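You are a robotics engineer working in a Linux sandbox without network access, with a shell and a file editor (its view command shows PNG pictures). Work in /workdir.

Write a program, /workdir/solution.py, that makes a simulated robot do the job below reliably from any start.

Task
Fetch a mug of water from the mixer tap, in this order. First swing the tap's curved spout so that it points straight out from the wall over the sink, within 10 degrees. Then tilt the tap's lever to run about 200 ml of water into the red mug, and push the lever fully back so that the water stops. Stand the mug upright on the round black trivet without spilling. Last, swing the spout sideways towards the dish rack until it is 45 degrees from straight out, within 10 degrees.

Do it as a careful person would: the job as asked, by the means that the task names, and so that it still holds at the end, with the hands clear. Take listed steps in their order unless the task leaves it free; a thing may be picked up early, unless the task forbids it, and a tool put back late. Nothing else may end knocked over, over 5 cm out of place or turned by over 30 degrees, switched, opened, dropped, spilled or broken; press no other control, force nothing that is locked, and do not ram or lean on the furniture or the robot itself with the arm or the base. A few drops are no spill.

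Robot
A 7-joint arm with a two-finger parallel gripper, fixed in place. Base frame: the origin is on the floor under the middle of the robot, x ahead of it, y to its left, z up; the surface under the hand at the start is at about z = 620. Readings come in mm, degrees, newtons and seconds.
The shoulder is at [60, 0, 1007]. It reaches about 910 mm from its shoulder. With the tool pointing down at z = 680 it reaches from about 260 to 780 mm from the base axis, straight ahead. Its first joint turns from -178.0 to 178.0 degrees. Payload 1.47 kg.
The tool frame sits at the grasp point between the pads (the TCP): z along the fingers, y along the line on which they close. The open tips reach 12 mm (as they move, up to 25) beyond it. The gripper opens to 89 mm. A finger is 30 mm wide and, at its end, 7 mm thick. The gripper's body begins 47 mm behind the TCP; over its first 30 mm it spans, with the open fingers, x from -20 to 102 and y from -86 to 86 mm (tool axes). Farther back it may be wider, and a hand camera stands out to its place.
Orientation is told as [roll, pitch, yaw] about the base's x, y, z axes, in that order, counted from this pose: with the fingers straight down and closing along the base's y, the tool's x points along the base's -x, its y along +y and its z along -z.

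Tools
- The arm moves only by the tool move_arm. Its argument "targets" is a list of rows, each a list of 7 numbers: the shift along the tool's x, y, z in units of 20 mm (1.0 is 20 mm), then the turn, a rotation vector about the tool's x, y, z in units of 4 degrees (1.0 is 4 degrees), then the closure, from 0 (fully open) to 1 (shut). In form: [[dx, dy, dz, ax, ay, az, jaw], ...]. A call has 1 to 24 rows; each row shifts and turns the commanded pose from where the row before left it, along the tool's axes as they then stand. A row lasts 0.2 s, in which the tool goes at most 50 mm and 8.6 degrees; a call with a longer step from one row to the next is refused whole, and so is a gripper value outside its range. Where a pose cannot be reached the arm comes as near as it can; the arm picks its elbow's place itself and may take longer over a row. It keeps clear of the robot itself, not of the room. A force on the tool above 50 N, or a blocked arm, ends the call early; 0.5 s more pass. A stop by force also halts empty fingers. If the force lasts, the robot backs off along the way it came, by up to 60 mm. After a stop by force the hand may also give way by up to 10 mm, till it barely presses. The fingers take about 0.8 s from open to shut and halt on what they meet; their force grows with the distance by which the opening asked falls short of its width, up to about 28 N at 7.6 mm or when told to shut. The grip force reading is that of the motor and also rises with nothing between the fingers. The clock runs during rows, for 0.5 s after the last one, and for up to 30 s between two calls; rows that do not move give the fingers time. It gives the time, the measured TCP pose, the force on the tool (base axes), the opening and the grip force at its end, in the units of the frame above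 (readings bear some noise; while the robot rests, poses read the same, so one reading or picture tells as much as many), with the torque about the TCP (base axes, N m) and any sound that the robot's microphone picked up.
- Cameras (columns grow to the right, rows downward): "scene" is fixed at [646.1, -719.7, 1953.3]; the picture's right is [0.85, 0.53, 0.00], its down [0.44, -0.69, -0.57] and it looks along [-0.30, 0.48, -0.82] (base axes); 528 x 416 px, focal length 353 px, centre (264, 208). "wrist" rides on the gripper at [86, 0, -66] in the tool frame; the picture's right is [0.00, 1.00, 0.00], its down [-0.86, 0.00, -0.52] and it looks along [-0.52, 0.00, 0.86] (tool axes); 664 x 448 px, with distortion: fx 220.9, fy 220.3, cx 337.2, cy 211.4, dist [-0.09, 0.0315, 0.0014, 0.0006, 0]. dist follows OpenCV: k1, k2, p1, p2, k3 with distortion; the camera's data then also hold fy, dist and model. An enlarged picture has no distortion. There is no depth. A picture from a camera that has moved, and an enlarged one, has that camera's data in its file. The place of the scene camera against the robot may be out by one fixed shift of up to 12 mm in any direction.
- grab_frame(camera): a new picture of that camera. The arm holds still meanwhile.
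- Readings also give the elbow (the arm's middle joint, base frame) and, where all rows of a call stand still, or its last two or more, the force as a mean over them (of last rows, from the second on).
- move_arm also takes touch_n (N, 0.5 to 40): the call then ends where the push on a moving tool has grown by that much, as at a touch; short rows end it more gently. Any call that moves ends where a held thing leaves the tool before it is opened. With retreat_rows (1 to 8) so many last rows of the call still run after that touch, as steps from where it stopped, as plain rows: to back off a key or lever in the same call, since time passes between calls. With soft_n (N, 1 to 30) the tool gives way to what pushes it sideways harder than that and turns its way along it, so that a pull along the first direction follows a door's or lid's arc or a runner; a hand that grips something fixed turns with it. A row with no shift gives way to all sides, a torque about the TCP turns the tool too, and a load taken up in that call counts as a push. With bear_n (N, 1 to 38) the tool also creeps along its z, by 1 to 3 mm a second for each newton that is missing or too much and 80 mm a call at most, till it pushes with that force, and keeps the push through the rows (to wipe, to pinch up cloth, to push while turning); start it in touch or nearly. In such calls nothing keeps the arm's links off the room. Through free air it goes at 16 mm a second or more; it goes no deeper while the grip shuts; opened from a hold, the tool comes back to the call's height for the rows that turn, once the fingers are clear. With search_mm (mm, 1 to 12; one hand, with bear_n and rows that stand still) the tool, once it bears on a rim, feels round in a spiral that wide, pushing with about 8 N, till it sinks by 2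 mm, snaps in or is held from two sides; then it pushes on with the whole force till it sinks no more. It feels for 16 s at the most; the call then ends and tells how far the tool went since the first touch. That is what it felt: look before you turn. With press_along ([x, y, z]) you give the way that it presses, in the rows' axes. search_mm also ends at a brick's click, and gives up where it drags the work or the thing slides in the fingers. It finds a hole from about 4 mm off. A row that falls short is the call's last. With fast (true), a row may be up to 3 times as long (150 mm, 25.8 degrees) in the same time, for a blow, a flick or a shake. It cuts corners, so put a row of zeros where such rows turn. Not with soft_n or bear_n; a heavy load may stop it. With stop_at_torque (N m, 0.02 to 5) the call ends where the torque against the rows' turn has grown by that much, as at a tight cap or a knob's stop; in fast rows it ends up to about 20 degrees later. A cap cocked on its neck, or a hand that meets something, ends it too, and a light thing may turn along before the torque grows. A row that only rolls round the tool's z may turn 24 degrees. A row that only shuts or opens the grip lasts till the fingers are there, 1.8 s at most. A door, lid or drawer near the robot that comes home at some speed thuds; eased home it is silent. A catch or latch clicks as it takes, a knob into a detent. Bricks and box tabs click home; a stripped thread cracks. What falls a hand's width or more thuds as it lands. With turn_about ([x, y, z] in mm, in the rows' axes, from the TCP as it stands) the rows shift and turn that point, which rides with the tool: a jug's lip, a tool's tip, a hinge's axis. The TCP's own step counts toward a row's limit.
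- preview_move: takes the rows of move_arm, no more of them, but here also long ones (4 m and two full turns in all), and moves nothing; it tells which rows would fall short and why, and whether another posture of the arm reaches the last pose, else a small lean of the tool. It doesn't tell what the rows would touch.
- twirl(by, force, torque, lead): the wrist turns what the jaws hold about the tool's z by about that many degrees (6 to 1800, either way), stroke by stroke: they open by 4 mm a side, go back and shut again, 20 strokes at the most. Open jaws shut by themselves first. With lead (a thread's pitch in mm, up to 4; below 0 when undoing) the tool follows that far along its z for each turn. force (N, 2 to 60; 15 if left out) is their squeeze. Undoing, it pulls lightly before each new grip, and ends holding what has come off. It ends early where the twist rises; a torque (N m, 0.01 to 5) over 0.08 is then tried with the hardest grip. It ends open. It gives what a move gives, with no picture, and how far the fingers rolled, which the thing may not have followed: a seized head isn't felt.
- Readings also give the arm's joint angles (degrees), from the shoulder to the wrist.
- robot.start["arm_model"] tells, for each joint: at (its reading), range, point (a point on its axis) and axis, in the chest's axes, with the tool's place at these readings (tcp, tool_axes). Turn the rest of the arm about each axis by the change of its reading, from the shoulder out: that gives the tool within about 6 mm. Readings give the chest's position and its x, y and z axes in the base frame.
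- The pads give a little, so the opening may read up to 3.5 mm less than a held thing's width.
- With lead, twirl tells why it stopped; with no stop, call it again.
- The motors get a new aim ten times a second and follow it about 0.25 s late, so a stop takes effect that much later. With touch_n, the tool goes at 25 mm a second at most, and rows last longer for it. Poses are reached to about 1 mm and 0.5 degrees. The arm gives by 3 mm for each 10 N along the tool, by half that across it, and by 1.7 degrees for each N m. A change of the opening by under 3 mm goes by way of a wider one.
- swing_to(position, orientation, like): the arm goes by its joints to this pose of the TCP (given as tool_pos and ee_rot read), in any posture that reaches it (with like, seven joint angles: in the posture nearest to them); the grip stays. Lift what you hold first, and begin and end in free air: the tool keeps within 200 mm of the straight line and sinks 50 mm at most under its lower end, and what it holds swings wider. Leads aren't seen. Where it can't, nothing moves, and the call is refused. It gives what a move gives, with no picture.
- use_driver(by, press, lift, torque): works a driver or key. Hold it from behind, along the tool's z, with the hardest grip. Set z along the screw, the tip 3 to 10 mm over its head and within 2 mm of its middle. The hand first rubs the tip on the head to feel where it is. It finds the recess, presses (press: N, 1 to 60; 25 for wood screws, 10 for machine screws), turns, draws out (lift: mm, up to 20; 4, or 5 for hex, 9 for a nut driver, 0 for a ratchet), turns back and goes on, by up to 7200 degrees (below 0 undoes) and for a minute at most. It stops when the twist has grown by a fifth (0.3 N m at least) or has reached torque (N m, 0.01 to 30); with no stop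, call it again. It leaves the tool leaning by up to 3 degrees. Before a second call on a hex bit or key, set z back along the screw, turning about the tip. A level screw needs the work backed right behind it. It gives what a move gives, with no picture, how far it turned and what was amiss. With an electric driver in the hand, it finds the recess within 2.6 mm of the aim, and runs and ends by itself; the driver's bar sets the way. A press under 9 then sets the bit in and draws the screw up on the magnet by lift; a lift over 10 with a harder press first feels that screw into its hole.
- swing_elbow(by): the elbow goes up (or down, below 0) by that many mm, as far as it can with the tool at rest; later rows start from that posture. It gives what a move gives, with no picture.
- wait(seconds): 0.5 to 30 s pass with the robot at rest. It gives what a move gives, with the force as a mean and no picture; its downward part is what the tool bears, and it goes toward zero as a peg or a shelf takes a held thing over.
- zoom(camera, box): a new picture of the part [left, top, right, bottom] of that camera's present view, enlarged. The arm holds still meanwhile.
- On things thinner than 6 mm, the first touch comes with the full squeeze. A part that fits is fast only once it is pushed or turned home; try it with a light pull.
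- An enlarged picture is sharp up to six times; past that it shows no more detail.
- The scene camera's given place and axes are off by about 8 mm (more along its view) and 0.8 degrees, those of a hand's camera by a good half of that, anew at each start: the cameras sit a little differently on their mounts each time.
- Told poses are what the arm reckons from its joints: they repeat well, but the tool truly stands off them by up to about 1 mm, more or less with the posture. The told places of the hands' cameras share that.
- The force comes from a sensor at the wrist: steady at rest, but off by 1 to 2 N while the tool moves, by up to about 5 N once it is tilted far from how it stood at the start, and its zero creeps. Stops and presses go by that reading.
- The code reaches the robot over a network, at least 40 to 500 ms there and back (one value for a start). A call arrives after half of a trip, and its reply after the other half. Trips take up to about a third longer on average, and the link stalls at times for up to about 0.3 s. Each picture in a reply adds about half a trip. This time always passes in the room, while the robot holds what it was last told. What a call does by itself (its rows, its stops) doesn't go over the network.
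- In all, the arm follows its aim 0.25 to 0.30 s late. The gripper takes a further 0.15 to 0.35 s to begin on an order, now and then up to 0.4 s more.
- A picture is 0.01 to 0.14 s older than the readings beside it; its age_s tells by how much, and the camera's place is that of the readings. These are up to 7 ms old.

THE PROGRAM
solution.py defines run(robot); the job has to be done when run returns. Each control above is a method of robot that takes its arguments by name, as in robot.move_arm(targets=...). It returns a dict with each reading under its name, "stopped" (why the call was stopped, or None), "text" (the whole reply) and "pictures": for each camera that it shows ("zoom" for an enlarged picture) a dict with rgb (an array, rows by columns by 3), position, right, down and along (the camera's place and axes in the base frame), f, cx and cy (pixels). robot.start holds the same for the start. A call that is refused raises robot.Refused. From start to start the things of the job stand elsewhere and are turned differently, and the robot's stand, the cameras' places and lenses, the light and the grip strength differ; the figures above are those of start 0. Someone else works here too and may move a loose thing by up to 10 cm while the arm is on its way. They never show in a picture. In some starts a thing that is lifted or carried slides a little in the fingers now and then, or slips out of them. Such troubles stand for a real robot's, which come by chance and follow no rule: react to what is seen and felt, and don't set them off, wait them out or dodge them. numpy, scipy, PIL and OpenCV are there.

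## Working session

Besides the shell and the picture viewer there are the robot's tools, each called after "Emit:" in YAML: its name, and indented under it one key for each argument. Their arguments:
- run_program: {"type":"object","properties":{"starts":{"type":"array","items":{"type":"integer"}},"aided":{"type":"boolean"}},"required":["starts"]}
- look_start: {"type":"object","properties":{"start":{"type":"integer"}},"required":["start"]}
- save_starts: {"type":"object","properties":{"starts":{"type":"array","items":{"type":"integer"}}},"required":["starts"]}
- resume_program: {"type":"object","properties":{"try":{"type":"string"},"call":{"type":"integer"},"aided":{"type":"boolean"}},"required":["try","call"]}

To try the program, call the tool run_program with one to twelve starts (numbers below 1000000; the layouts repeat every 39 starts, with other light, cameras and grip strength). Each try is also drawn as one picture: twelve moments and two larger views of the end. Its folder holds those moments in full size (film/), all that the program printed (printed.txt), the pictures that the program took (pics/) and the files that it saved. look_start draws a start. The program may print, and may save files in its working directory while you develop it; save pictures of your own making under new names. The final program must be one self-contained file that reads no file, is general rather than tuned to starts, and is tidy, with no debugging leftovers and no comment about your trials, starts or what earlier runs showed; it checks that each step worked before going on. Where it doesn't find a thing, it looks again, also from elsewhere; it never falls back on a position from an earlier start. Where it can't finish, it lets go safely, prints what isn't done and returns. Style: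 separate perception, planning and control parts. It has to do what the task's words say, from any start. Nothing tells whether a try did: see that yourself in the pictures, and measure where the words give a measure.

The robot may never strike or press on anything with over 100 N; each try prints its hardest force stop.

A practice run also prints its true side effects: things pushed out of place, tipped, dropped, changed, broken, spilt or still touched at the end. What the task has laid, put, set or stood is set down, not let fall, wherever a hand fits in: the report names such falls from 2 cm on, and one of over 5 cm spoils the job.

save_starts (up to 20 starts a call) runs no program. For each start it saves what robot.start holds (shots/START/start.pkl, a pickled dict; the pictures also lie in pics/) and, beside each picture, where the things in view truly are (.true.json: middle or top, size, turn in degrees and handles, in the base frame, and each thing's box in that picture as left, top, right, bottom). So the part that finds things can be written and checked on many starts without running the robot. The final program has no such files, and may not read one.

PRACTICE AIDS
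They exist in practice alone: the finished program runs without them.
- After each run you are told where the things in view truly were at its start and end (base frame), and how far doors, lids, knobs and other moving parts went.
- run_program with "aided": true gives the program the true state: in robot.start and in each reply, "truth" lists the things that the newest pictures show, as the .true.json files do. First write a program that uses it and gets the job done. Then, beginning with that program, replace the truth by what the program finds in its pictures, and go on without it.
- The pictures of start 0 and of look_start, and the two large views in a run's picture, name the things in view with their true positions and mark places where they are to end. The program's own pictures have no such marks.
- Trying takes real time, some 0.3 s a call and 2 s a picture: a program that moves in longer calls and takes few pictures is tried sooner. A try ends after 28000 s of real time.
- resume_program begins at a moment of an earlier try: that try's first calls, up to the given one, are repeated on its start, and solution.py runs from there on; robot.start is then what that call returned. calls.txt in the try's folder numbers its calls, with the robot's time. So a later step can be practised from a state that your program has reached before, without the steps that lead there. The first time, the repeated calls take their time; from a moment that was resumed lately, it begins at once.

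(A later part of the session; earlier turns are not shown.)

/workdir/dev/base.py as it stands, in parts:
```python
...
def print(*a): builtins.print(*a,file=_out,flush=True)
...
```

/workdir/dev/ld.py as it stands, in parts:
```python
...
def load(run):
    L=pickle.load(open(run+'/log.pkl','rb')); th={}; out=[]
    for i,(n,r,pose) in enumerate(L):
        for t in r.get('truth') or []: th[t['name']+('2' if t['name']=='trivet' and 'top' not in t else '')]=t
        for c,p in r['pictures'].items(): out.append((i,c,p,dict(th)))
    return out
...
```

```bash
cd /workdir && ls -la . dev src runs && cat src/00_head.py src/10_camera.py
```

```text
.:
total 52
drwxr-xr-x  9 agent agent 4096 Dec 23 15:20 .
drwxr-xr-x 22 root  root  4096 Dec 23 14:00 ..
drwxr-xr-x  2 agent agent 4096 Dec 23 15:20 dev
-rw-r--r--  1 agent agent  621 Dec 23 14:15 mont.py
drwxr-xr-x  2 agent agent 4096 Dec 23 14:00 pics
drwxr-xr-x 11 agent agent 4096 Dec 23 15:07 runs
drwxr-xr-x 41 agent agent 4096 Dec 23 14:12 shots
-rw-r--r--  1 agent agent 7593 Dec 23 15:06 solution.py
drwxr-xr-x  2 agent agent 4096 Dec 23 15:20 src
drwxr-xr-x  3 agent agent 4096 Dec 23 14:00 start0
-rw-r--r--  1 agent agent  666 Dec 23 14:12 summ.py
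drwxr-xr-x  2 agent agent 4096 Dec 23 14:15 view

dev:
total 56
drwxr-xr-x 2 agent agent 4096 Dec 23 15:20 .
drwxr-xr-x 9 agent agent 4096 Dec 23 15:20 ..
-rw-r--r-- 1 agent agent 3983 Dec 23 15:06 aided.py
-rw-r--r-- 1 agent agent 3610 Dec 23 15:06 base.py
-rw-r--r-- 1 agent agent 1189 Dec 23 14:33 cam.py
-rw-r--r-- 1 agent agent  752 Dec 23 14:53 head.py
-rw-r--r-- 1 agent agent 2288 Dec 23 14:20 kin.py
-rw-r--r-- 1 agent agent 1225 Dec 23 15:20 ld.py
-rw-r--r-- 1 agent agent  176 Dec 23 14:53 m0.npy
-rw-r--r-- 1 agent agent 2525 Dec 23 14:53 p_camera.py
-rwxr-xr-x 1 agent agent  192 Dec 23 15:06 pr.sh
-rw-r--r-- 1 agent agent  362 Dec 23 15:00 show.py
-rw-r--r-- 1 agent agent 2785 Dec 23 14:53 t1.py
-rw-r--r-- 1 agent agent 1012 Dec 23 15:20 t2.py

runs:
total 44
drwxr-xr-x 11 agent agent 4096 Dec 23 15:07 .
drwxr-xr-x  9 agent agent 4096 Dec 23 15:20 ..
drwxr-xr-x  4 agent agent 4096 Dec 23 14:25 003_start0
drwxr-xr-x  4 agent agent 4096 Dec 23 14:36 004_start0
drwxr-xr-x  4 agent agent 4096 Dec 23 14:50 005_start0
drwxr-xr-x  4 agent agent 4096 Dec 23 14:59 006_start0
drwxr-xr-x  4 agent agent 4096 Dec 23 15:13 007_start1
drwxr-xr-x  4 agent agent 4096 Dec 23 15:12 007_start3
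drwxr-xr-x  4 agent agent 4096 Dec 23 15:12 007_start4
drwxr-xr-x  4 agent agent 4096 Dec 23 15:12 007_start5
drwxr-xr-x  4 agent agent 4096 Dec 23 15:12 007_start6

src:
total 36
drwxr-xr-x 2 agent agent  4096 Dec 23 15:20 .
drwxr-xr-x 9 agent agent  4096 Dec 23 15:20 ..
-rw-r--r-- 1 agent agent  4094 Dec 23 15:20 00_head.py
-rw-r--r-- 1 agent agent  6907 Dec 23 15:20 10_camera.py
-rw-r--r-- 1 agent agent 13412 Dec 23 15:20 20_things.py
"""Fetch a mug of water from the mixer tap and stand it on the trivet.

The arm swings the spout straight, stands the mug in the sink under the outlet, works the
lever, reads the water level, carries the mug to the trivet and swings the spout aside.
Lengths are in mm, angles in degrees, forces in N and places in the robot's base frame.
"""
import itertools
from dataclasses import dataclass

import cv2
import numpy as np
from scipy import ndimage
from scipy.optimize import least_squares
from scipy.spatial.transform import Rotation

# What the task asks for.
WANTED_ML = 200.0
PARKED_ANGLE = 45.0

# Shapes of the things. Their places are measured anew in every run.
SINK_OPENING = (390.0, 600.0)       # towards the wall, along the wall
SINK_DEPTH = 226.0
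SLAB = 15.0                         # thickness of the worktop round the sink
TUBE_RADIUS = 11.5                  # the spout: a riser, an arc and a short nozzle
RISER_TOP = 248.0
ARC_RADIUS = 105.0
ARC_SWEEP = 160.0
STREAM_REACH = 220.0                # from the riser to where the water falls
LEVER_HINGE = (45.0, 52.0)          # out from the riser, above the worktop
LEVER_GRIP = (54.0, 69.0)           # out from the hinge, above the hinge
LEVER_SLOPE = 47.0
LEVER_RADIUS = 7.5
MUG_RADIUS = 39.0
MUG_HEIGHT = 95.0
MUG_GLAZE_RADIUS = 37.2             # where the rim turns from white to red
MUG_BORE_RADIUS = 35.0
MUG_BORE_DEPTH = 88.0
TRIVET_RADIUS = 90.0
TRIVET_HEIGHT = 18.0

UP = np.array([0.0, 0.0, 1.0])


class Trouble(Exception):
    """A step did not work and cannot be made good."""


def unit(vectors):
    vectors = np.asarray(vectors, float)
    return vectors / np.linalg.norm(vectors, axis=-1, keepdims=True)


def heading(angle):
    """Level unit vectors that point this many degrees left of the base's x."""
    angle = np.radians(angle)
    return np.stack([np.cos(angle), np.sin(angle), np.zeros_like(angle)], -1)


def bearing(vector):
    return float(np.degrees(np.arctan2(vector[1], vector[0])))


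def wrap(angle):
    return (angle + 180.0) % 360.0 - 180.0


def blend(first, second, angle):
    """The first of two square unit vectors, turned towards the second."""
    angle = np.radians(angle)
    return np.multiply.outer(np.cos(angle), first) + np.multiply.outer(np.sin(angle), second)


def at_level(point, z):
    return np.array([point[0], point[1], z], float)


@dataclass
class Sink:
    centre: np.ndarray      # middle of the opening, on the worktop
    facing: float           # bearing of the way to the wall

    def place(self, inward, left, up=0.0):
        return (self.centre + np.multiply.outer(inward, heading(self.facing))
                + np.multiply.outer(left, heading(self.facing + 90)) + up * UP)


@dataclass
class Tap:
    foot: np.ndarray        # where the riser meets the worktop
    facing: float

    def arc(self, swing, sweep):
        """Points and tangents of the spout's arc; swing is counted from straight out."""
        back = heading(self.facing + swing)
        middle = self.foot + RISER_TOP * UP - ARC_RADIUS * back
        return middle + ARC_RADIUS * blend(back, UP, sweep), blend(UP, -back, sweep)

    def stream(self, swing, z):
        return at_level(self.foot - STREAM_REACH * heading(self.facing + swing), z)

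    @property
    def hinge(self):
        return self.foot - LEVER_HINGE[0] * heading(self.facing) + LEVER_HINGE[1] * UP

    def lever(self, tilt):
        """The grip point on the lever and the way its rod points."""
        out = -heading(self.facing)
        out, up = blend(out, -UP, tilt), blend(UP, out, tilt)
        return self.hinge + LEVER_GRIP[0] * out + LEVER_GRIP[1] * up, blend(out, up, LEVER_SLOPE)

    def tilt_of(self, point):
        """How far the lever is tilted when its grip point is here."""
        arm = point - self.hinge
        return float(np.degrees(np.arctan2(LEVER_GRIP[1], LEVER_GRIP[0])
                                - np.arctan2(arm[2], -arm @ heading(self.facing))))


@dataclass
class Mug:
    rim: np.ndarray         # middle of the opening
    handle: float           # bearing of the handle


# ---------------------------------------------------------------- perception: cameras

class View:
    """A picture with its camera; mount is the camera's (turn, shift) off its told place."""

    def __init__(self, picture, mount=np.zeros(6)):
        self.rgb = np.ascontiguousarray(picture["rgb"], np.uint8)
        self.grey = cv2.cvtColor(self.rgb, cv2.COLOR_RGB2GRAY).astype(np.float32)
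        told = np.column_stack([picture[k] for k in ("right", "down", "along")])
        self.axes = told @ Rotation.from_rotvec(mount[:3]).as_matrix()
        self.origin = np.asarray(picture["position"], float) + told @ mount[3:]
        self.focal = np.array([picture["f"], picture.get("fy", picture["f"])])
        self.centre = np.array([picture["cx"], picture["cy"]]) - 0.5
        self.dist = np.asarray(picture.get("dist", np.zeros(5)), float)

    def _distort(self, flat):
        k1, k2, p1, p2, k3 = self.dist
        x, y = flat[..., 0], flat[..., 1]
        r2 = x * x + y * y
        gain = 1 + r2 * (k1 + r2 * (k2 + r2 * k3))
        return np.stack([x * gain + 2 * p1 * x * y + p2 * (r2 + 2 * x * x),
                         y * gain + 2 * p2 * x * y + p1 * (r2 + 2 * y * y)], -1)

    def project(self, points):
        """Pixels of base-frame points; NaN for those far outside the lens's field."""
        local = (np.asarray(points, float) - self.origin) @ self.axes
        ahead = local[..., 2] > 0.42 * np.linalg.norm(local[..., :2], axis=-1)
        flat = local[..., :2] / np.where(ahead, local[..., 2], np.nan)[..., None]
        return self._distort(flat) * self.focal + self.centre

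    def local_rays(self, pixels):
        seen = (np.asarray(pixels, float) - self.centre) / self.focal
        flat = seen
        for _ in range(25 if self.dist.any() else 0):
            flat = flat + 0.6 * (seen - self._distort(flat))
        return unit(np.concatenate([flat, np.ones_like(flat[..., :1])], -1))

    def rays(self, pixels):
        return self.local_rays(pixels) @ self.axes.T

    def at_height(self, pixels, z):
        rays = self.rays(pixels)
        return self.origin + rays * ((z - self.origin[2]) / rays[..., 2:])

    def sample(self, image, points):
        """What a one-channel image shows at these base-frame points; NaN outside it."""
        pixels = np.nan_to_num(self.project(points), nan=-9.0)
        return ndimage.map_coordinates(image, [pixels[..., 1], pixels[..., 0]], order=1,
                                       cval=np.nan, output=np.float32)

    def past_hand(self):
        """Mask of the pixels that the open gripper does not cover."""
        half = np.array([[0.0, 0.66], [0.36, 0.66], [0.28, 0.3], [0.36, 0.08], [0.58, 0.08],
                         [0.8, 0.42], [1.0, 0.48], [1.6, 0.95], [1.6, 1.3], [0.0, 1.3]])
        mask = np.ones(self.grey.shape, np.uint8)
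        for mirror in (1, -1):
            corners = half * [mirror, 1] * self.focal + self.centre
            cv2.fillPoly(mask, [np.round(corners).astype(np.int32)], 0)
        return mask

    def brightness(self):
        return np.where(self.past_hand(), self.grey, np.nan)

    def log_brightness(self):
        return np.log(self.brightness() + 12.0)

    def colours(self):
        """Red, green and blue with the colour cast taken out."""
        rgb = self.rgb.astype(np.float32)
        lit = (self.grey >= np.median(self.grey)) & (rgb.max(-1) < 250)
        cast = np.median(rgb[lit] / (self.grey[lit][:, None] + 1), 0) if lit.any() else 1.0
        return np.moveaxis(rgb / np.maximum(cast, 0.3), -1, 0)


class MountGauge:
    """Finds how the wrist camera sits on its mount, from features seen in several pictures."""

    SPREAD = np.array([0.008] * 3 + [5.0] * 3)

    def __init__(self):
        self.mount = np.zeros(6)
        self.shots = []
        self.matches = []

    @staticmethod
    def _features(view):
        """Rays and descriptors of features, taken from the picture as if it looked straight down."""
        focal, half = 300.0, 520
        column, row = np.meshgrid(*[np.arange(-half, half) / focal] * 2)
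        pixels = view.project(view.origin + np.dstack([column, -row, -np.ones_like(row)]))
        pixels = np.nan_to_num(pixels, nan=-9.0).astype(np.float32)
        plan = cv2.remap(view.grey.astype(np.uint8), pixels, None, cv2.INTER_CUBIC)
        mask = cv2.erode(cv2.remap(view.past_hand(), pixels, None, cv2.INTER_NEAREST),
                         np.ones((13, 13), np.uint8))
        sift = cv2.SIFT_create(2500, contrastThreshold=0.012, enable_precise_upscale=True)
        keys, descriptors = sift.detectAndCompute(plan, mask)
        if len(keys) < 10:
            return None
        spots = (np.array([key.pt for key in keys]) - half) / focal
        rays = unit(np.column_stack([spots[:, 0], -spots[:, 1], -np.ones(len(spots))]))
        return rays @ view.axes, np.sqrt(descriptors / (descriptors.sum(1, keepdims=True) + 1))

    def add(self, picture):
        view = View(picture)
        features = self._features(view)
        if features is None:
            return
        rays, descriptors = features
        for index, (_, origin, old_rays, old_descriptors) in enumerate(self.shots):
            if np.linalg.norm(origin - view.origin) < 50:
                continue
            for best, second in cv2.BFMatcher().knnMatch(old_descriptors, descriptors, k=2):
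                if best.distance < 0.8 * second.distance:
                    self.matches.append([index, len(self.shots),
                                         *old_rays[best.queryIdx], *rays[best.trainIdx]])
        self.shots.append((view.axes, view.origin, rays, descriptors))
        if len(self.shots) >= 3 and len(self.matches) >= 60:
            self._solve()

    def _gaps(self, mount, matches):
        """By how many milliradians the two rays of each match miss each other."""
        told = np.array([shot[0] for shot in self.shots])
        axes = told @ Rotation.from_rotvec(mount[:3]).as_matrix()
        origins = np.array([shot[1] for shot in self.shots]) + told @ mount[3:]
        first, second = matches[:, :2].astype(int).T
        ray_a = np.einsum("nij,nj->ni", axes[first], matches[:, 2:5])
        ray_b = np.einsum("nij,nj->ni", axes[second], matches[:, 5:8])
        base = unit(origins[second] - origins[first])
        across_a, across_b = np.cross(base, ray_a), np.cross(base, ray_b)
        return 1000 * (across_a * ray_b).sum(1) / np.sqrt((across_a ** 2 + across_b ** 2).sum(1))

    def _solve(self):
        matches, mount = np.array(self.matches), np.zeros(6)
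        for gate, scale in ((50.0, 10.0), (14.0, 3.0), (6.0, 1.5)):
            kept = matches[np.abs(self._gaps(mount, matches)) < gate]
            mount = least_squares(lambda m: np.r_[self._gaps(m, kept), 2 * m / self.SPREAD], mount,
                                  x_scale=self.SPREAD, loss="soft_l1", f_scale=scale).x
        self.mount = mount
```

```bash
cd /workdir && cat src/20_things.py
```

```text
# ---------------------------------------------------------------- perception: things

def fit_outline(views, images, outline, guess, reach, least_step=10.0):
    """Fit a shape's parameters to edges in the images.

    outline(parameters, view) gives points on the shape's edge and the ways in which the image
    gets brighter there. Returns the parameters and the share of the outline that lies on an edge.
    """
    parameters, support = np.array(guess, float), 0.0
    for span in (reach, 0.6 * reach, 0.5 * reach):
        offsets = np.linspace(-span, span, 41)
        found, in_view = [], 0
        for view, image in zip(views, images):
            points, ways = outline(parameters, view)
            profile = view.sample(image, points[:, None] + offsets[:, None] * ways[:, None])
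            seen = np.isfinite(profile).all(1)
            slope = ndimage.gaussian_filter1d(np.nan_to_num(profile), 1.5, order=1, mode="nearest")
            peak = slope.argmax(1)
            near = np.maximum(slope, 0) * (np.abs(np.arange(41) - peak[:, None]) <= 6)
            weight = np.maximum(near - 0.5 * near.max(1, keepdims=True), 0) + 1e-9
            edge = points + ways * (weight @ offsets / weight.sum(1))[:, None]
            good = seen & (peak > 1) & (peak < 39) & (near.sum(1) > least_step)
            across = unit(view.project(edge[good] + ways[good]) - view.project(edge[good]))
            found.append((view, good, view.project(edge[good]), across))
            in_view += seen.sum()

        def misses(values):
            return np.concatenate([((v.project(outline(values, v)[0][good]) - pixels) * across).sum(1)
                                   for v, good, pixels, across in found])

        if len(misses(parameters)) < 4 * len(parameters):
            return parameters, 0.0
        parameters = least_squares(misses, parameters, loss="cauchy", f_scale=0.7).x
        support = np.sum(np.abs(misses(parameters)) < 1.5) / in_view
    return parameters, support


def step_score(view, image, dark, light, most):
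    """Mean of how much brighter the light points are than the dark ones; unseen ones count 0."""
    step = view.sample(image, light) - view.sample(image, dark)
    return np.nan_to_num(np.clip(step, -0.5 * most, most)).mean(-1) / most


def rod_score(view, image, points, tangents, radius):
    """How much these points look like the middle of a dark rod before a lighter ground."""
    across = unit(np.cross(tangents, points - view.origin))
    inside = np.minimum(*[view.sample(image, points + k * 0.45 * radius * across) for k in (1, -1)])
    outside = np.minimum(*[view.sample(image, points + k * (radius + 7) * across) for k in (1, -1)])
    return np.nan_to_num(np.clip(outside - inside, -0.25, 0.5)).mean(-1) / 0.5


def rod_outline(view, points, tangents, radius):
    across = unit(np.cross(tangents, points - view.origin))
    ways = np.concatenate([across, -across])
    return np.concatenate([points, points]) + radius * ways, ways


def sink_outline(parameters, view=None):
    """The dark opening ends at the worktop's lower edge on far sides and its upper on near ones."""
    x, y, z, facing, width, length = parameters
    points, ways = [], []
    for turn, across, along in ((0, width, length), (90, length, width),
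                                (180, width, length), (270, length, width)):
        way = heading(facing + turn)
        middle = np.array([x, y, z]) + 0.5 * across * way
        if view is None or (view.origin - middle) @ way < 0:
            middle = middle - SLAB * UP
        points.append(middle + np.outer(np.linspace(-0.43, 0.43, 14) * along, np.cross(UP, way)))
        ways.append(np.tile(way, (14, 1)))
    return np.concatenate(points), np.concatenate(ways)


def find_sink(views):
    """The dark rectangular opening in the worktop, or None."""
    images = [view.log_brightness() for view in views]
    cell, margin = 12.0, 36
    xs, ys = np.meshgrid(np.arange(-200, 1300, cell), np.arange(-900, 900, cell), indexing="ij")
    best, guess = 0.0, None

    def shifted(plans, offset):
        i, j = margin + np.round(offset[:2] / cell).astype(int)
        return plans[:, i:i + xs.shape[0] - 2 * margin, j:j + xs.shape[1] - 2 * margin]

    for z in np.arange(680.0, 1020.0, 16.0):
        grid = np.dstack([xs, ys, np.full_like(xs, z - SLAB)])
        plans = np.array([view.sample(image, grid) for view, image in zip(views, images)])
        for facing in np.arange(-24.0, 25.0, 4.0):
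            points, ways = sink_outline([0, 0, 0, facing, *SINK_OPENING])
            score = np.mean([np.nan_to_num(np.clip(shifted(plans, p + 16 * w)
                                                   - shifted(plans, p - 16 * w), -0.5, 1.2))
                             for p, w in zip(points[::2], ways[::2])], (0, 1))
            if score.max() > best:
                i, j = margin + np.array(np.unravel_index(score.argmax(), score.shape))
                best, guess = score.max(), [xs[i, j], ys[i, j], z, facing]
    return None if guess is None else refine_sink(views, Sink(np.array(guess[:3]), guess[3]))


def refine_sink(views, sink):
    fitted, support = fit_outline(views, [view.brightness() for view in views],
                                  lambda p, view: sink_outline([*p, *SINK_OPENING], view),
                                  [*sink.centre, sink.facing], 24.0)
    sink = Sink(fitted[:3], fitted[3])
    points, ways = sink_outline([*fitted, *SINK_OPENING])
    contrast = max(step_score(view, view.log_brightness(), points - 15 * ways, points + 15 * ways, 1.0)
                   for view in views)
    DBG('sink', fitted, support, contrast)
    return sink if contrast > 0.55 else None


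def find_tap(views, sink):
    """The tap behind the sink and the swing of its spout, or None."""
    images = [view.log_brightness() for view in views]
    inward, left = np.meshgrid(0.5 * SINK_OPENING[0] + np.arange(10.0, 130.0, 5.0),
                               np.arange(-0.5, 0.5, 0.008) * SINK_OPENING[1])
    feet = sink.place(inward.ravel(), left.ravel())
    riser = np.outer(np.linspace(125.0, RISER_TOP, 12), UP)
    scores = sum(rod_score(view, image, feet[:, None] + riser, UP, TUBE_RADIUS)
                 for view, image in zip(views, images))
    taps = [Tap(feet[i], sink.facing) for i in np.argsort(-scores)[:25]]
    (_, swing), tap = max(((likeliest_swing(views, images, tap), tap) for tap in taps),
                          key=lambda option: option[0])

    def outline(parameters, view):
        points, tangents = Tap(parameters[:3], sink.facing).arc(parameters[3],
                                                                np.linspace(4, ARC_SWEEP, 30))
        return rod_outline(view, np.concatenate([parameters[:3] + riser, points]),
                           np.concatenate([np.tile(UP, (len(riser), 1)), tangents]), TUBE_RADIUS)

    fitted, support = fit_outline(views, [view.brightness() for view in views], outline,
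                                  [*tap.foot, swing], 11.0)
    DBG('tap', fitted, support)
    if support < 0.5 or abs(fitted[2] - sink.centre[2]) > 15:
        return None
    return Tap(fitted[:3], sink.facing), float(fitted[3])


def likeliest_swing(views, images, tap):
    """(score, swing) of the spout's best match among all swings."""
    swings = np.arange(-90.0, 90.1, 1.5)
    arcs = np.array([tap.arc(swing, np.linspace(40, ARC_SWEEP, 16)) for swing in swings])
    scores = np.mean([rod_score(view, image, arcs[:, 0], arcs[:, 1], TUBE_RADIUS)
                      for view, image in zip(views, images)], 0)
    return scores.max(), swings[scores.argmax()]


def measure_swing(views, tap):
    """How far the spout is swung from straight out, or None."""
    score, swing = likeliest_swing(views, [view.log_brightness() for view in views], tap)
    sweeps = np.linspace(40, ARC_SWEEP, 25)
    fitted, support = fit_outline(views, [view.brightness() for view in views],
                                  lambda p, view: rod_outline(view, *tap.arc(p[0], sweeps), TUBE_RADIUS),
                                  [swing], 10.0)
    DBG('swing', score, swing, fitted, support)
    return float(fitted[0]) if score > 0.25 and abs(fitted[0] - swing) < 5 else None


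def measure_tilt(view, tap):
    """The tilt of a lever that is nearly shut, seen from its side, or None."""
    def rod(tilt):
        grip, way = tap.lever(tilt)
        return grip + np.outer(np.linspace(-25, 12, 14), way), np.tile(way, (14, 1))

    tilts = np.arange(-8.0, 12.0, 0.5)
    rods = np.array([rod(tilt) for tilt in tilts])
    scores = rod_score(view, np.log(view.grey + 12.0), rods[:, 0], rods[:, 1], LEVER_RADIUS)
    fitted, support = fit_outline([view], [view.grey],
                                  lambda p, v: rod_outline(v, *rod(p[0]), p[1]),
                                  [tilts[scores > scores.max() - 0.05].mean(), LEVER_RADIUS], 7.0)
    DBG('tilt', scores.max(), fitted, support)
    return float(fitted[0]) if scores.max() > 0.4 and support > 0.5 else None


def find_rack_side(views, sink):
    """+1 if the dish rack stands left of the sink, -1 if right, or None.

    The rack's slots make the only large patch of strong fine pattern beside the sink.
    """
    inward, beyond = np.meshgrid(np.arange(-100.0, 260.0, 4.0), np.arange(60.0, 460.0, 4.0))
    busy = {}
    for side in (1, -1):
        patch = sink.place(inward, side * (0.5 * SINK_OPENING[1] + beyond), 40.0)
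        shares = []
        for view in views:
            plan = view.sample(view.log_brightness(), patch)
            edges = np.nan_to_num(np.hypot(*np.gradient(plan))) > 0.05
            shares.append(np.mean(ndimage.uniform_filter(edges.astype(float), 15) > 0.55))
        busy[side] = max(shares)
    side = max(busy, key=busy.get)
    DBG('rack', busy)
    return side if busy[side] > 0.08 + 2 * busy[-side] else None


def find_trivet(view, places):
    """Middle of the top of the round black trivet, if it is at one of these places."""
    ways = heading(np.arange(0.0, 360.0, 10.0))
    rims = places[:, None] + (TRIVET_HEIGHT - 4) * UP + TRIVET_RADIUS * ways
    scores = step_score(view, view.log_brightness(), rims - 5 * ways, rims + 9 * ways, 0.4)
    DBG('trivet', places[scores.argmax()], scores.max(), scores[np.linalg.norm(places-places[scores.argmax()],axis=1)>40].max())
    if scores.max() < 0.55:
        return None
    return places[scores.argmax()] + TRIVET_HEIGHT * UP


def red_mask(view):
    red, green, blue = view.colours()
    excess = red - np.maximum(green, blue)
    return ((excess > 0.3 * red) & (excess > 18) & (green - blue < 0.2 * excess)).astype(np.float32)


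def spot_mug(view, floor):
    """(score, rim) of the best match for an upright red mug that stands at this level."""
    red = red_mask(view)
    pixels = np.argwhere(red)[:, ::-1]
    pixels = pixels[::1 + len(pixels) // 3000]
    pixels = pixels[view.rays(pixels)[:, 2] < -0.25] if len(pixels) else pixels
    if len(pixels) < 12:
        return 0.0, None
    ways = heading(np.arange(0.0, 360.0, 15.0))
    wall_depths = np.outer([20.0, 45.0, 75.0], UP)[:, None]

    def scores(rims, slack):
        distance = np.median(np.linalg.norm(rims - view.origin, axis=1))
        size = 2 * int(np.ceil(slack * view.focal[0] / distance)) + 1
        ring = rims[:, None] + (MUG_RADIUS - 1) * ways
        on_ring = np.nan_to_num(view.sample(cv2.dilate(red, np.ones((size, size))), ring))
        facing = (unit(view.origin - ring) * ways).sum(-1) > 0.15
        on_wall = np.nan_to_num(view.sample(red, ring[:, None] - wall_depths)).sum(1) * facing
        inside = np.nan_to_num(view.sample(red, rims[:, None] + 0.65 * MUG_RADIUS * ways))
        return (on_ring.sum(1) + on_wall.sum(1)) / (len(ways) + 3 * facing.sum(1)) - inside.mean(1)

    def around(spots, cell, count):
        steps = np.array(list(itertools.product(range(-count, count + 1), repeat=2)))
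        cells = np.unique((np.round(spots / cell)[:, None] + steps).reshape(-1, 2), axis=0)
        return np.column_stack([cell * cells, np.full(len(cells), floor + MUG_HEIGHT)])

    spots = view.at_height(pixels, floor + MUG_HEIGHT)[:, :2]
    rims = around(30 * np.unique(np.round(spots / 30), axis=0), 6.0, 10)
    rims = around(rims[None, scores(rims, 4.5).argmax(), :2], 1.0, 7)
    fine = scores(rims, 2.5)
    return float(fine.max()), rims[fine > fine.max() - 0.03].mean(0)


def measure_mug(view, floor):
    """The mug as seen from nearly straight above, or None."""
    score, rim = spot_mug(view, floor)
    if score < 0.5:
        DBG('mug', score, rim)
        return None
    red, green, _ = view.colours()
    ways = heading(np.arange(0.0, 360.0, 5.0))
    rim, support = fit_outline([view], [red - 1.4 * green],
                               lambda p, _: (p + MUG_GLAZE_RADIUS * ways, ways), rim, 5.0)
    angles = np.arange(0.0, 360.0, 2.0)
    loop = np.array([[50.0, 14.0], [57.0, 15.0], [64.0, 20.0], [70.0, 28.0]])
    points = rim + heading(angles)[:, None] * loop[:, :1] - loop[:, 1:] * UP
    share = np.nan_to_num(view.sample(red_mask(view), points)).mean(1)
    share = ndimage.gaussian_filter1d(share, 2.0, mode="wrap")
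    share -= np.maximum(np.roll(share, 12), np.roll(share, -12))
    DBG('mug', score, rim, support, angles[share.argmax()], share.max())
    if support < 0.6 or share.max() < 0.25:
        return None
    return Mug(rim, float(angles[share.argmax()]))
```

```bash
cd /workdir && cat dev/base.py dev/aided.py dev/ld.py dev/t2.py dev/show.py dev/pr.sh mont.py
```

```text
import numpy as np, pickle
from scipy.spatial.transform import Rotation as Rot
np.set_printoptions(precision=1,suppress=True,linewidth=170)
R0=np.diag([-1.,1,-1]); UP=np.array([0,0,1.])
def rpy(R): return Rot.from_matrix(R@R0).as_euler('xyz',degrees=True)
def from_rpy(e): return Rot.from_euler('xyz',e,degrees=True).as_matrix()@R0
def frame(z,x):
    z=np.array(z,float); z/=np.linalg.norm(z); x=np.array(x,float); x-=z*(x@z); x/=np.linalg.norm(x)
    return np.c_[x,np.cross(z,x),z]
def hd(a): return np.array([np.cos(np.radians(a)),np.sin(np.radians(a)),0])
def down(a): return frame([0,0,-1],hd(a))
def fwd(a,dip): return frame(hd(a)*np.cos(np.radians(dip))-UP*np.sin(np.radians(dip)),hd(a)*np.sin(np.radians(dip))+UP*np.cos(np.radians(dip)))
import builtins
_out=open('out.txt','w')
def print(*a): builtins.print(*a,file=_out,flush=True)
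class A:
    def __init__(s,robot): s.r=robot; s.last=robot.start; s.jaw=0.; s.log=[]; s.th={}; s.rec('start',robot.start)
    def rec(s,n,r):
        if 'tool_pos' in r: s.last=r
        for t in r.get('truth') or []: s.th[t['name']+('2' if t['name']=='trivet' and 'top' not in t else '')]=t
        s.log.append((n,r,s.pose()))
        std={'stopped','text','t','tool_pos','ee_rot','wrist_force','wrist_torque','gripper_width','finger_force','joint angles','elbow','chest position','chest axes','truth','pictures',"joints allow a turn about the tool's z of",'arm_model'}
        if 'tool_pos' in r: print(len(s.log)-1,n,r['t'],r['tool_pos'],'F',r['wrist_force'],r['wrist_torque'],'el',[round(v) for v in r['elbow']],'w',r['gripper_width'],r['finger_force'],'q',[round(v) for v in r['joint angles']],r['stopped'] and r['stopped'][:60],{k:v for k,v in r.items() if k not in std and not k.startswith('stopped')})
        return r
    def pose(s): return np.array(s.last['tool_pos'],float),from_rpy(s.last['ee_rot'])
    def swing(s,p,R,like): return s.rec('swing',s.r.swing_to(position=list(map(float,p)),orientation=list(map(float,rpy(R))),like=like))
    def rows(s,poses,start=None):
        p,R=start or s.pose(); out=[]
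        for q,Q in poses:
            out.append([*map(float,R.T@(q-p)/20),*map(float,Rot.from_matrix(R.T@Q).as_rotvec(degrees=True)/4),s.jaw]); p,R=q,Q
        return out
    def run(s,rows,n='move',**k):
        for i in range(0,len(rows),24):
            r=s.rec(n,s.r.move_arm(targets=rows[i:i+24],**k))
            if r['stopped']: break
        return r
    def go(s,*way,step=40,turn=8,n='go',**k):
        p,R=s.pose(); P=[]
        for q,Q in way:
            q=np.array(q,float); Q=R if Q is None else Q; rv=Rot.from_matrix(R.T@Q).as_rotvec()
            m=int(max(1,np.ceil(np.linalg.norm(q-p)/step),np.ceil(np.degrees(np.linalg.norm(rv))/turn)))
            P+=[(p+(q-p)*i/m,R@Rot.from_rotvec(rv*i/m).as_matrix()) for i in range(1,m+1)]; p,R=q,Q
        return s.run(s.rows(P),n,**k)
    def grip(s,j): s.jaw=j; return s.run([[0]*6+[j]]*3,'grip')
    def pic(s,c='wrist'): return s.rec('pic',s.r.grab_frame(camera=c))['pictures'][c]
    def zoom(s,box,c='wrist'): return s.rec('zoom',s.r.zoom(camera=c,box=box))['pictures']['zoom']
    def wait(s,t): return s.rec('wait',s.r.wait(seconds=t))
    def save(s): pickle.dump(s.log,open('log.pkl','wb'))
def spout_pose(piv,a,back=0):
    R=fwd(a,42); return np.r_[piv[:2],1153]-188*hd(a)-back*R[:,2],R
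def lever_pose(piv,ang,back=0):
    h=np.r_[piv[0]-45,piv[1],898]; T=Rot.from_rotvec([0,-np.radians(ang),0]).as_matrix()
    l=np.array([-54,0,69.]); u=np.array([-.682,0,.731]); a=np.radians(30)
    R=T@frame(np.cos(a)*np.array([0,1,0])-np.sin(a)*u,-u)
    return h+T@l-back*R[:,2],R
def run(robot):
    a=A(robot)
    try: job(a)
    finally: a.save()
def mugof(a):
    m=a.th['mug']; print('MUG',m); return np.r_[(np.array(m['centre'])-19*hd(m['yaw']))[:2],m['foot_top_z'][1]],m['yaw']
def wrap(x): return (x+180)%360-180
def radial(p): return np.degrees(np.arctan2(p[1],p[0]-60))
def carry(a,way,**k):
    P=[]
    for (p,h),(q,g) in zip(way,way[1:]):
        n=int(abs(g-h)//60)+1; P+=[(p+(q-p)*i/n,fwd(h+(g-h)*i/n,60)) for i in range(1,n+1)]
    return a.go(*P,n='carry',**k)
def job(a):
    piv=np.array(a.th['tap spout']['pivot']); T=np.r_[piv[:2],846]
    a.swing([420,0,1300],fwd(0,60),[0,-35,0,105,0,85,0]); a.pic()
    a.go((T+[-290,-260,420],fwd(40,35))); a.pic()
    a.go((T+[-290,130,420],fwd(-40,40))); a.pic()
    a.go(spout_pose(piv,-40,100)); a.pic()
    a.go(spout_pose(piv,-40),step=20)
    a.grip(1)
    a.go(*[spout_pose(piv,t) for t in np.linspace(-37.5,0,16)],n='spout')
    a.grip(0); a.go(spout_pose(piv,0,100)); a.pic()
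    m,yaw=mugof(a); h=radial(m)
    a.go((T+[-290,-300,400],fwd(-20,60)),(m+300*UP-120*hd(h),fwd(h,60))); a.pic()
    m,yaw=mugof(a); ax=min((yaw,yaw+180),key=lambda y:abs(wrap(y-h))); off=wrap(ax-h); h=h+off-np.clip(off,-25,25)
    a.go((m+70*UP,fwd(h,60))); a.pic(); a.zoom([200,140,470,360])
    m,yaw=mugof(a); a.go((m+30*UP,None)); f0=a.wait(1.5)['mean force'][2]; g=m-22*UP
    a.go((g,fwd(h,60)),step=10,touch_n=6); a.grip(1)
    a.go((g+35*UP,None),step=12); wt=f0-a.wait(1.5)['mean force'][2]; a.pic(); mugof(a)
    z=g[2]+35-846; spot=T+[-220,0,-226+73]; H=70
    lane=[(T+[-420,-520,z],0),(T+[-410,-290,z],H),(T+[-270,-100,z],H),(T+[-270,-100,-226+73+40],H),(spot+25*UP,H)]
    carry(a,[(g+35*UP,h)]+lane,step=25,turn=6); a.pic(); mugof(a)
    rng=np.random.default_rng(int(abs(a.r.start['tool_pos'][1])*10))
    for k in range(2):
        a.go((spot-25*UP,None),step=4,touch_n=4); a.wait(.5); a.grip(0)
        a.go((spot+92*UP,None),step=20); mugof(a)
        gate=(T+[-240,-150,200],fwd(H,45))
        a.go((T+[-260,-110,30],fwd(H,60)),gate)
        if k==0: a.pic()
        a.jaw=.5; a.go(lever_pose(piv,0,110))
        if k==0: a.pic()
        a.go(lever_pose(piv,0),step=20); a.grip(1)
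        a.run(a.rows([lever_pose(piv,-2)],lever_pose(piv,0)),'seat'); p0=a.pose()[0]
        def ang():
            v=a.pose()[0]-[piv[0]-45,0,898]; w=p0-[piv[0]-45,0,898]; return np.degrees(np.arctan2(w[2],-w[0])-np.arctan2(v[2],-v[0]))
        OPEN=rng.uniform(7,14); W=max(.5,rng.uniform(22,38)/OPEN-2)
        t1=a.run(a.rows([lever_pose(piv,t) for t in np.linspace(0,OPEN,4)[1:]],lever_pose(piv,-2)),'open')['t']; a1=ang()
        a.wait(W); a2=ang()
        t2=a.run(a.rows([lever_pose(piv,t) for t in np.linspace(OPEN,-3,4)[1:]],lever_pose(piv,OPEN)),'close')['t']; a3=ang()
        a.run(a.rows([lever_pose(piv,-1)],lever_pose(piv,-3)),'relax')
        a.grip(.5); a.go(lever_pose(piv,0,110),step=25)
        a.jaw=0; a.go(gate,(T+[-260,-110,30],fwd(H,60)),(spot+92*UP,None)); a.zoom([200,140,470,360]); m,_=mugof(a)
        a.go((m+30*UP,None)); f0=a.wait(1.5)['mean force'][2]; g=m-22*UP
        a.go((g,fwd(H,60)),step=10,touch_n=6); a.grip(1)
        a.go((g+25*UP,None),step=12); f1=a.wait(1.5)['mean force'][2]; a.pic(); mugof(a)
        builtins.print('POUR %.1f %.2f %.2f %.2f dt %.2f ml %.0f'%(OPEN,a1,a2,a3,t2-t1,(f0-f1-wt)/.00981),round(wt,2)); wt=f0-f1
    tr=np.array(a.th['trivet']['top']); h=radial(tr)
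    carry(a,lane[::-1]+[(np.r_[tr[0],tr[1]+130,864+73+30],h)],step=20,turn=5); a.pic(); mugof(a)
    tr=np.array(a.th['trivet']['top'])
    a.go((tr+(73+25)*UP,None),step=20); a.pic()
    a.go((tr+(73-25)*UP,None),step=4,touch_n=5); a.wait(.5); a.grip(0)
    a.go((tr+(73+92)*UP,None),step=20); a.pic(); mugof(a)
    a.go((T+[-380,-560,350],fwd(-50,60)),(T+[-290,-300,400],fwd(-20,60)),spout_pose(piv,0,100)); a.pic()
    a.go(spout_pose(piv,0),step=20); a.grip(1)
    a.go(*[spout_pose(piv,t) for t in np.linspace(2.5,45,18)],n='spout')
    a.grip(0); a.go(spout_pose(piv,45,120)); a.pic()
import sys,time,pickle,glob,json; sys.path+=['/workdir/dev','/workdir']
from mont import mont
import numpy as np
np.set_printoptions(precision=2,suppress=True,linewidth=170)
DB=[]; VERB=[False]
def fmt(a): return ' '.join(('%.2f'%x if isinstance(x,(float,np.floating)) else str({k:round(float(v),2) for k,v in x.items()}) if isinstance(x,dict) else str(x)) for x in a)
def DBG(*a):
    DB.append(a)
    if VERB[0]: print('   ',fmt(a))
for f in sorted(glob.glob('/workdir/src/[0-3]*.py')): exec(compile(open(f).read(),f,'exec'))
def ortho(v,o,a,b,w,h,s):
    g=np.mgrid[0:h,0:w]; X=np.array(o)+g[1][...,None]*s*np.array(a)+g[0][...,None]*s*np.array(b)
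    m=np.nan_to_num(v.project(X),nan=-9).astype(np.float32)
    return cv2.remap(v.rgb[:,:,::-1].copy(),m[...,0],m[...,1],cv2.INTER_CUBIC)
def load(run):
    L=pickle.load(open(run+'/log.pkl','rb')); th={}; out=[]
    for i,(n,r,pose) in enumerate(L):
        for t in r.get('truth') or []: th[t['name']+('2' if t['name']=='trivet' and 'top' not in t else '')]=t
        for c,p in r['pictures'].items(): out.append((i,c,p,dict(th)))
    return out
def truemug(th):
    m=th['mug']; return np.r_[(np.array(m['centre'])-19*heading(m['yaw']))[:2],m['foot_top_z'][1]],m['yaw']
exec(open('/workdir/dev/ld.py').read())
VERB[0]=True
for run in sys.argv[1:]:
    P=load(run); W=[x for x in P if x[1]=='wrist']; th=W[3][3]; piv=np.array(th['tap spout']['pivot'])-[0,0,100]
    print(run,piv); g=MountGauge(); t=time.time()
    sink=find_sink([View(w[2]) for w in W[:2]]); t1=time.time()-t
    for k,w in enumerate(W[:8]):
        g.add(w[2])
        if k in(3,4,7): print('  ',k,len(g.matches),(abs(g._gaps(g.mount,np.array(g.matches)))<3).sum(),np.degrees(g.mount[:3]),g.mount[3:],round(time.time()-t,1))
        if k in(4,):
            V=[View(w[2],g.mount) for w in W[:5]]
            s2=refine_sink(V,sink); tap,sw=find_tap(V,s2); print('   ERR sink',s2.centre-piv,'tap',tap.foot-piv,round(sw,1))
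    side=find_rack_side(V,s2)
    measure_swing([View(W[5][2],g.mount)],tap)
    for z in [x for x in P if x[1]=='zoom']:
        m,y=truemug(z[3]); VERB[0]=False; r=measure_mug(View(z[2],g.mount),m[2]-95); VERB[0]=True; print('   ERR mug',r and (r.rim-m,wrap(r.handle-y)),fmt(DB[-1][1::2]))
import pickle,sys,cv2
sys.path.append('/workdir')
from mont import mont
L=pickle.load(open(sys.argv[1]+'/log.pkl','rb')); ims=[]
for i in map(int,sys.argv[3:]):
    im=list(L[i][1]['pictures'].values())[-1]['rgb'][:,:,::-1].copy(); cv2.putText(im,str(i),(5,25),0,.8,(0,255,0),2); ims.append(im)
mont(ims,min(3,len(ims)),'/workdir/view/a.png',float(sys.argv[2]))
#!/bin/bash
sed -E "s/'name': 'mug', //; s/'size': \[[^]]*\], //; s/, 'handles.*//; s/ None \{\}//; s/\.0([],])/\1/g; s/, /,/g; s/'mean force': /mf/; s/(F \[[^]]*\]) \[[^]]*\]/\1/" $1/out.txt
import sys,cv2,numpy as np
def mont(files,cols,out,scale=1.0):
    ims=[cv2.imread(f) if isinstance(f,str) else f for f in files]
    h=max(i.shape[0] for i in ims); w=max(i.shape[1] for i in ims)
    rows=(len(ims)+cols-1)//cols
    M=np.zeros((rows*h,cols*w,3),np.uint8)
    for k,i in enumerate(ims):
        M[(k//cols)*h:(k//cols)*h+i.shape[0],(k%cols)*w:(k%cols)*w+i.shape[1]]=i
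    if scale!=1: M=cv2.resize(M,None,fx=scale,fy=scale,interpolation=cv2.INTER_AREA if scale<1 else cv2.INTER_CUBIC)
    cv2.imwrite(out,M)
if __name__=='__main__':
    mont(sys.argv[4:],int(sys.argv[2]),sys.argv[1],float(sys.argv[3]))
```

```bash
cd /workdir && python dev/t2.py runs/007_start4 runs/007_start5 runs/007_start6 2>&1 | tail -40; python - <<'E'
import pickle
L=pickle.load(open('/workdir/runs/007_start4/log.pkl','rb'))
print([(i,n,list(r['pictures'])) for i,(n,r,p) in enumerate(L) if r['pictures']])
E
```

```text
runs/007_start4 [776. 176. 846.]
    sink [509.68 179.11 867.96  -0.33] 0.53 0.78
   3 675 370 [-0.34 -0.09  0.11] [0.67 4.13 8.23] 2.4
   4 1287 793 [-0.33 -0.09  0.14] [0.63 4.14 8.48] 2.9
    sink [523.93 179.23 858.69  -0.17] 0.64 0.91
    tap [776.33 175.61 859.53 -25.71] 0.36
Traceback (most recent call last):
  File "/workdir/dev/t2.py", line 12, in <module>
    s2=refine_sink(V,sink); tap,sw=find_tap(V,s2); print('   ERR sink',s2.centre-piv,'tap',tap.foot-piv,round(sw,1))
                            ^^^^^^
TypeError: cannot unpack non-iterable NoneType object
[(0, 'start', ['scene', 'wrist']), (2, 'pic', ['wrist']), (4, 'pic', ['wrist']), (6, 'pic', ['wrist']), (8, 'pic', ['wrist']), (14, 'pic', ['wrist']), (16, 'pic', ['wrist']), (18, 'pic', ['wrist']), (19, 'zoom', ['zoom']), (26, 'pic', ['wrist']), (29, 'pic', ['wrist']), (35, 'pic', ['wrist']), (37, 'pic', ['wrist']), (49, 'zoom', ['zoom']), (56, 'pic', ['wrist']), (74, 'zoom', ['zoom']), (81, 'pic', ['wrist']), (85, 'pic', ['wrist']), (87, 'pic', ['wrist']), (92, 'pic', ['wrist']), (94, 'pic', ['wrist']), (100, 'pic', ['wrist'])]
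```

View /workdir/start0/pics/000_scene.png

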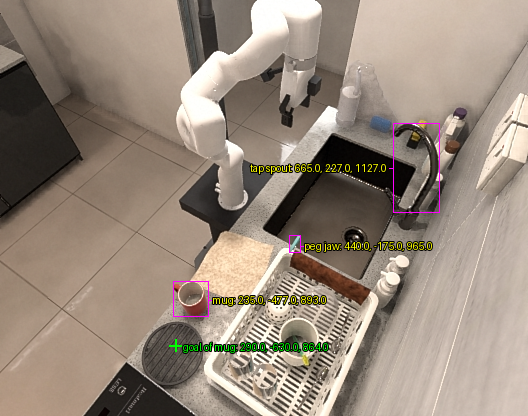

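```bash
cd /workdir && python dev/show.py runs/007_start4 1.0 0 2 4 6 8 14
```

```text
(no output)
```

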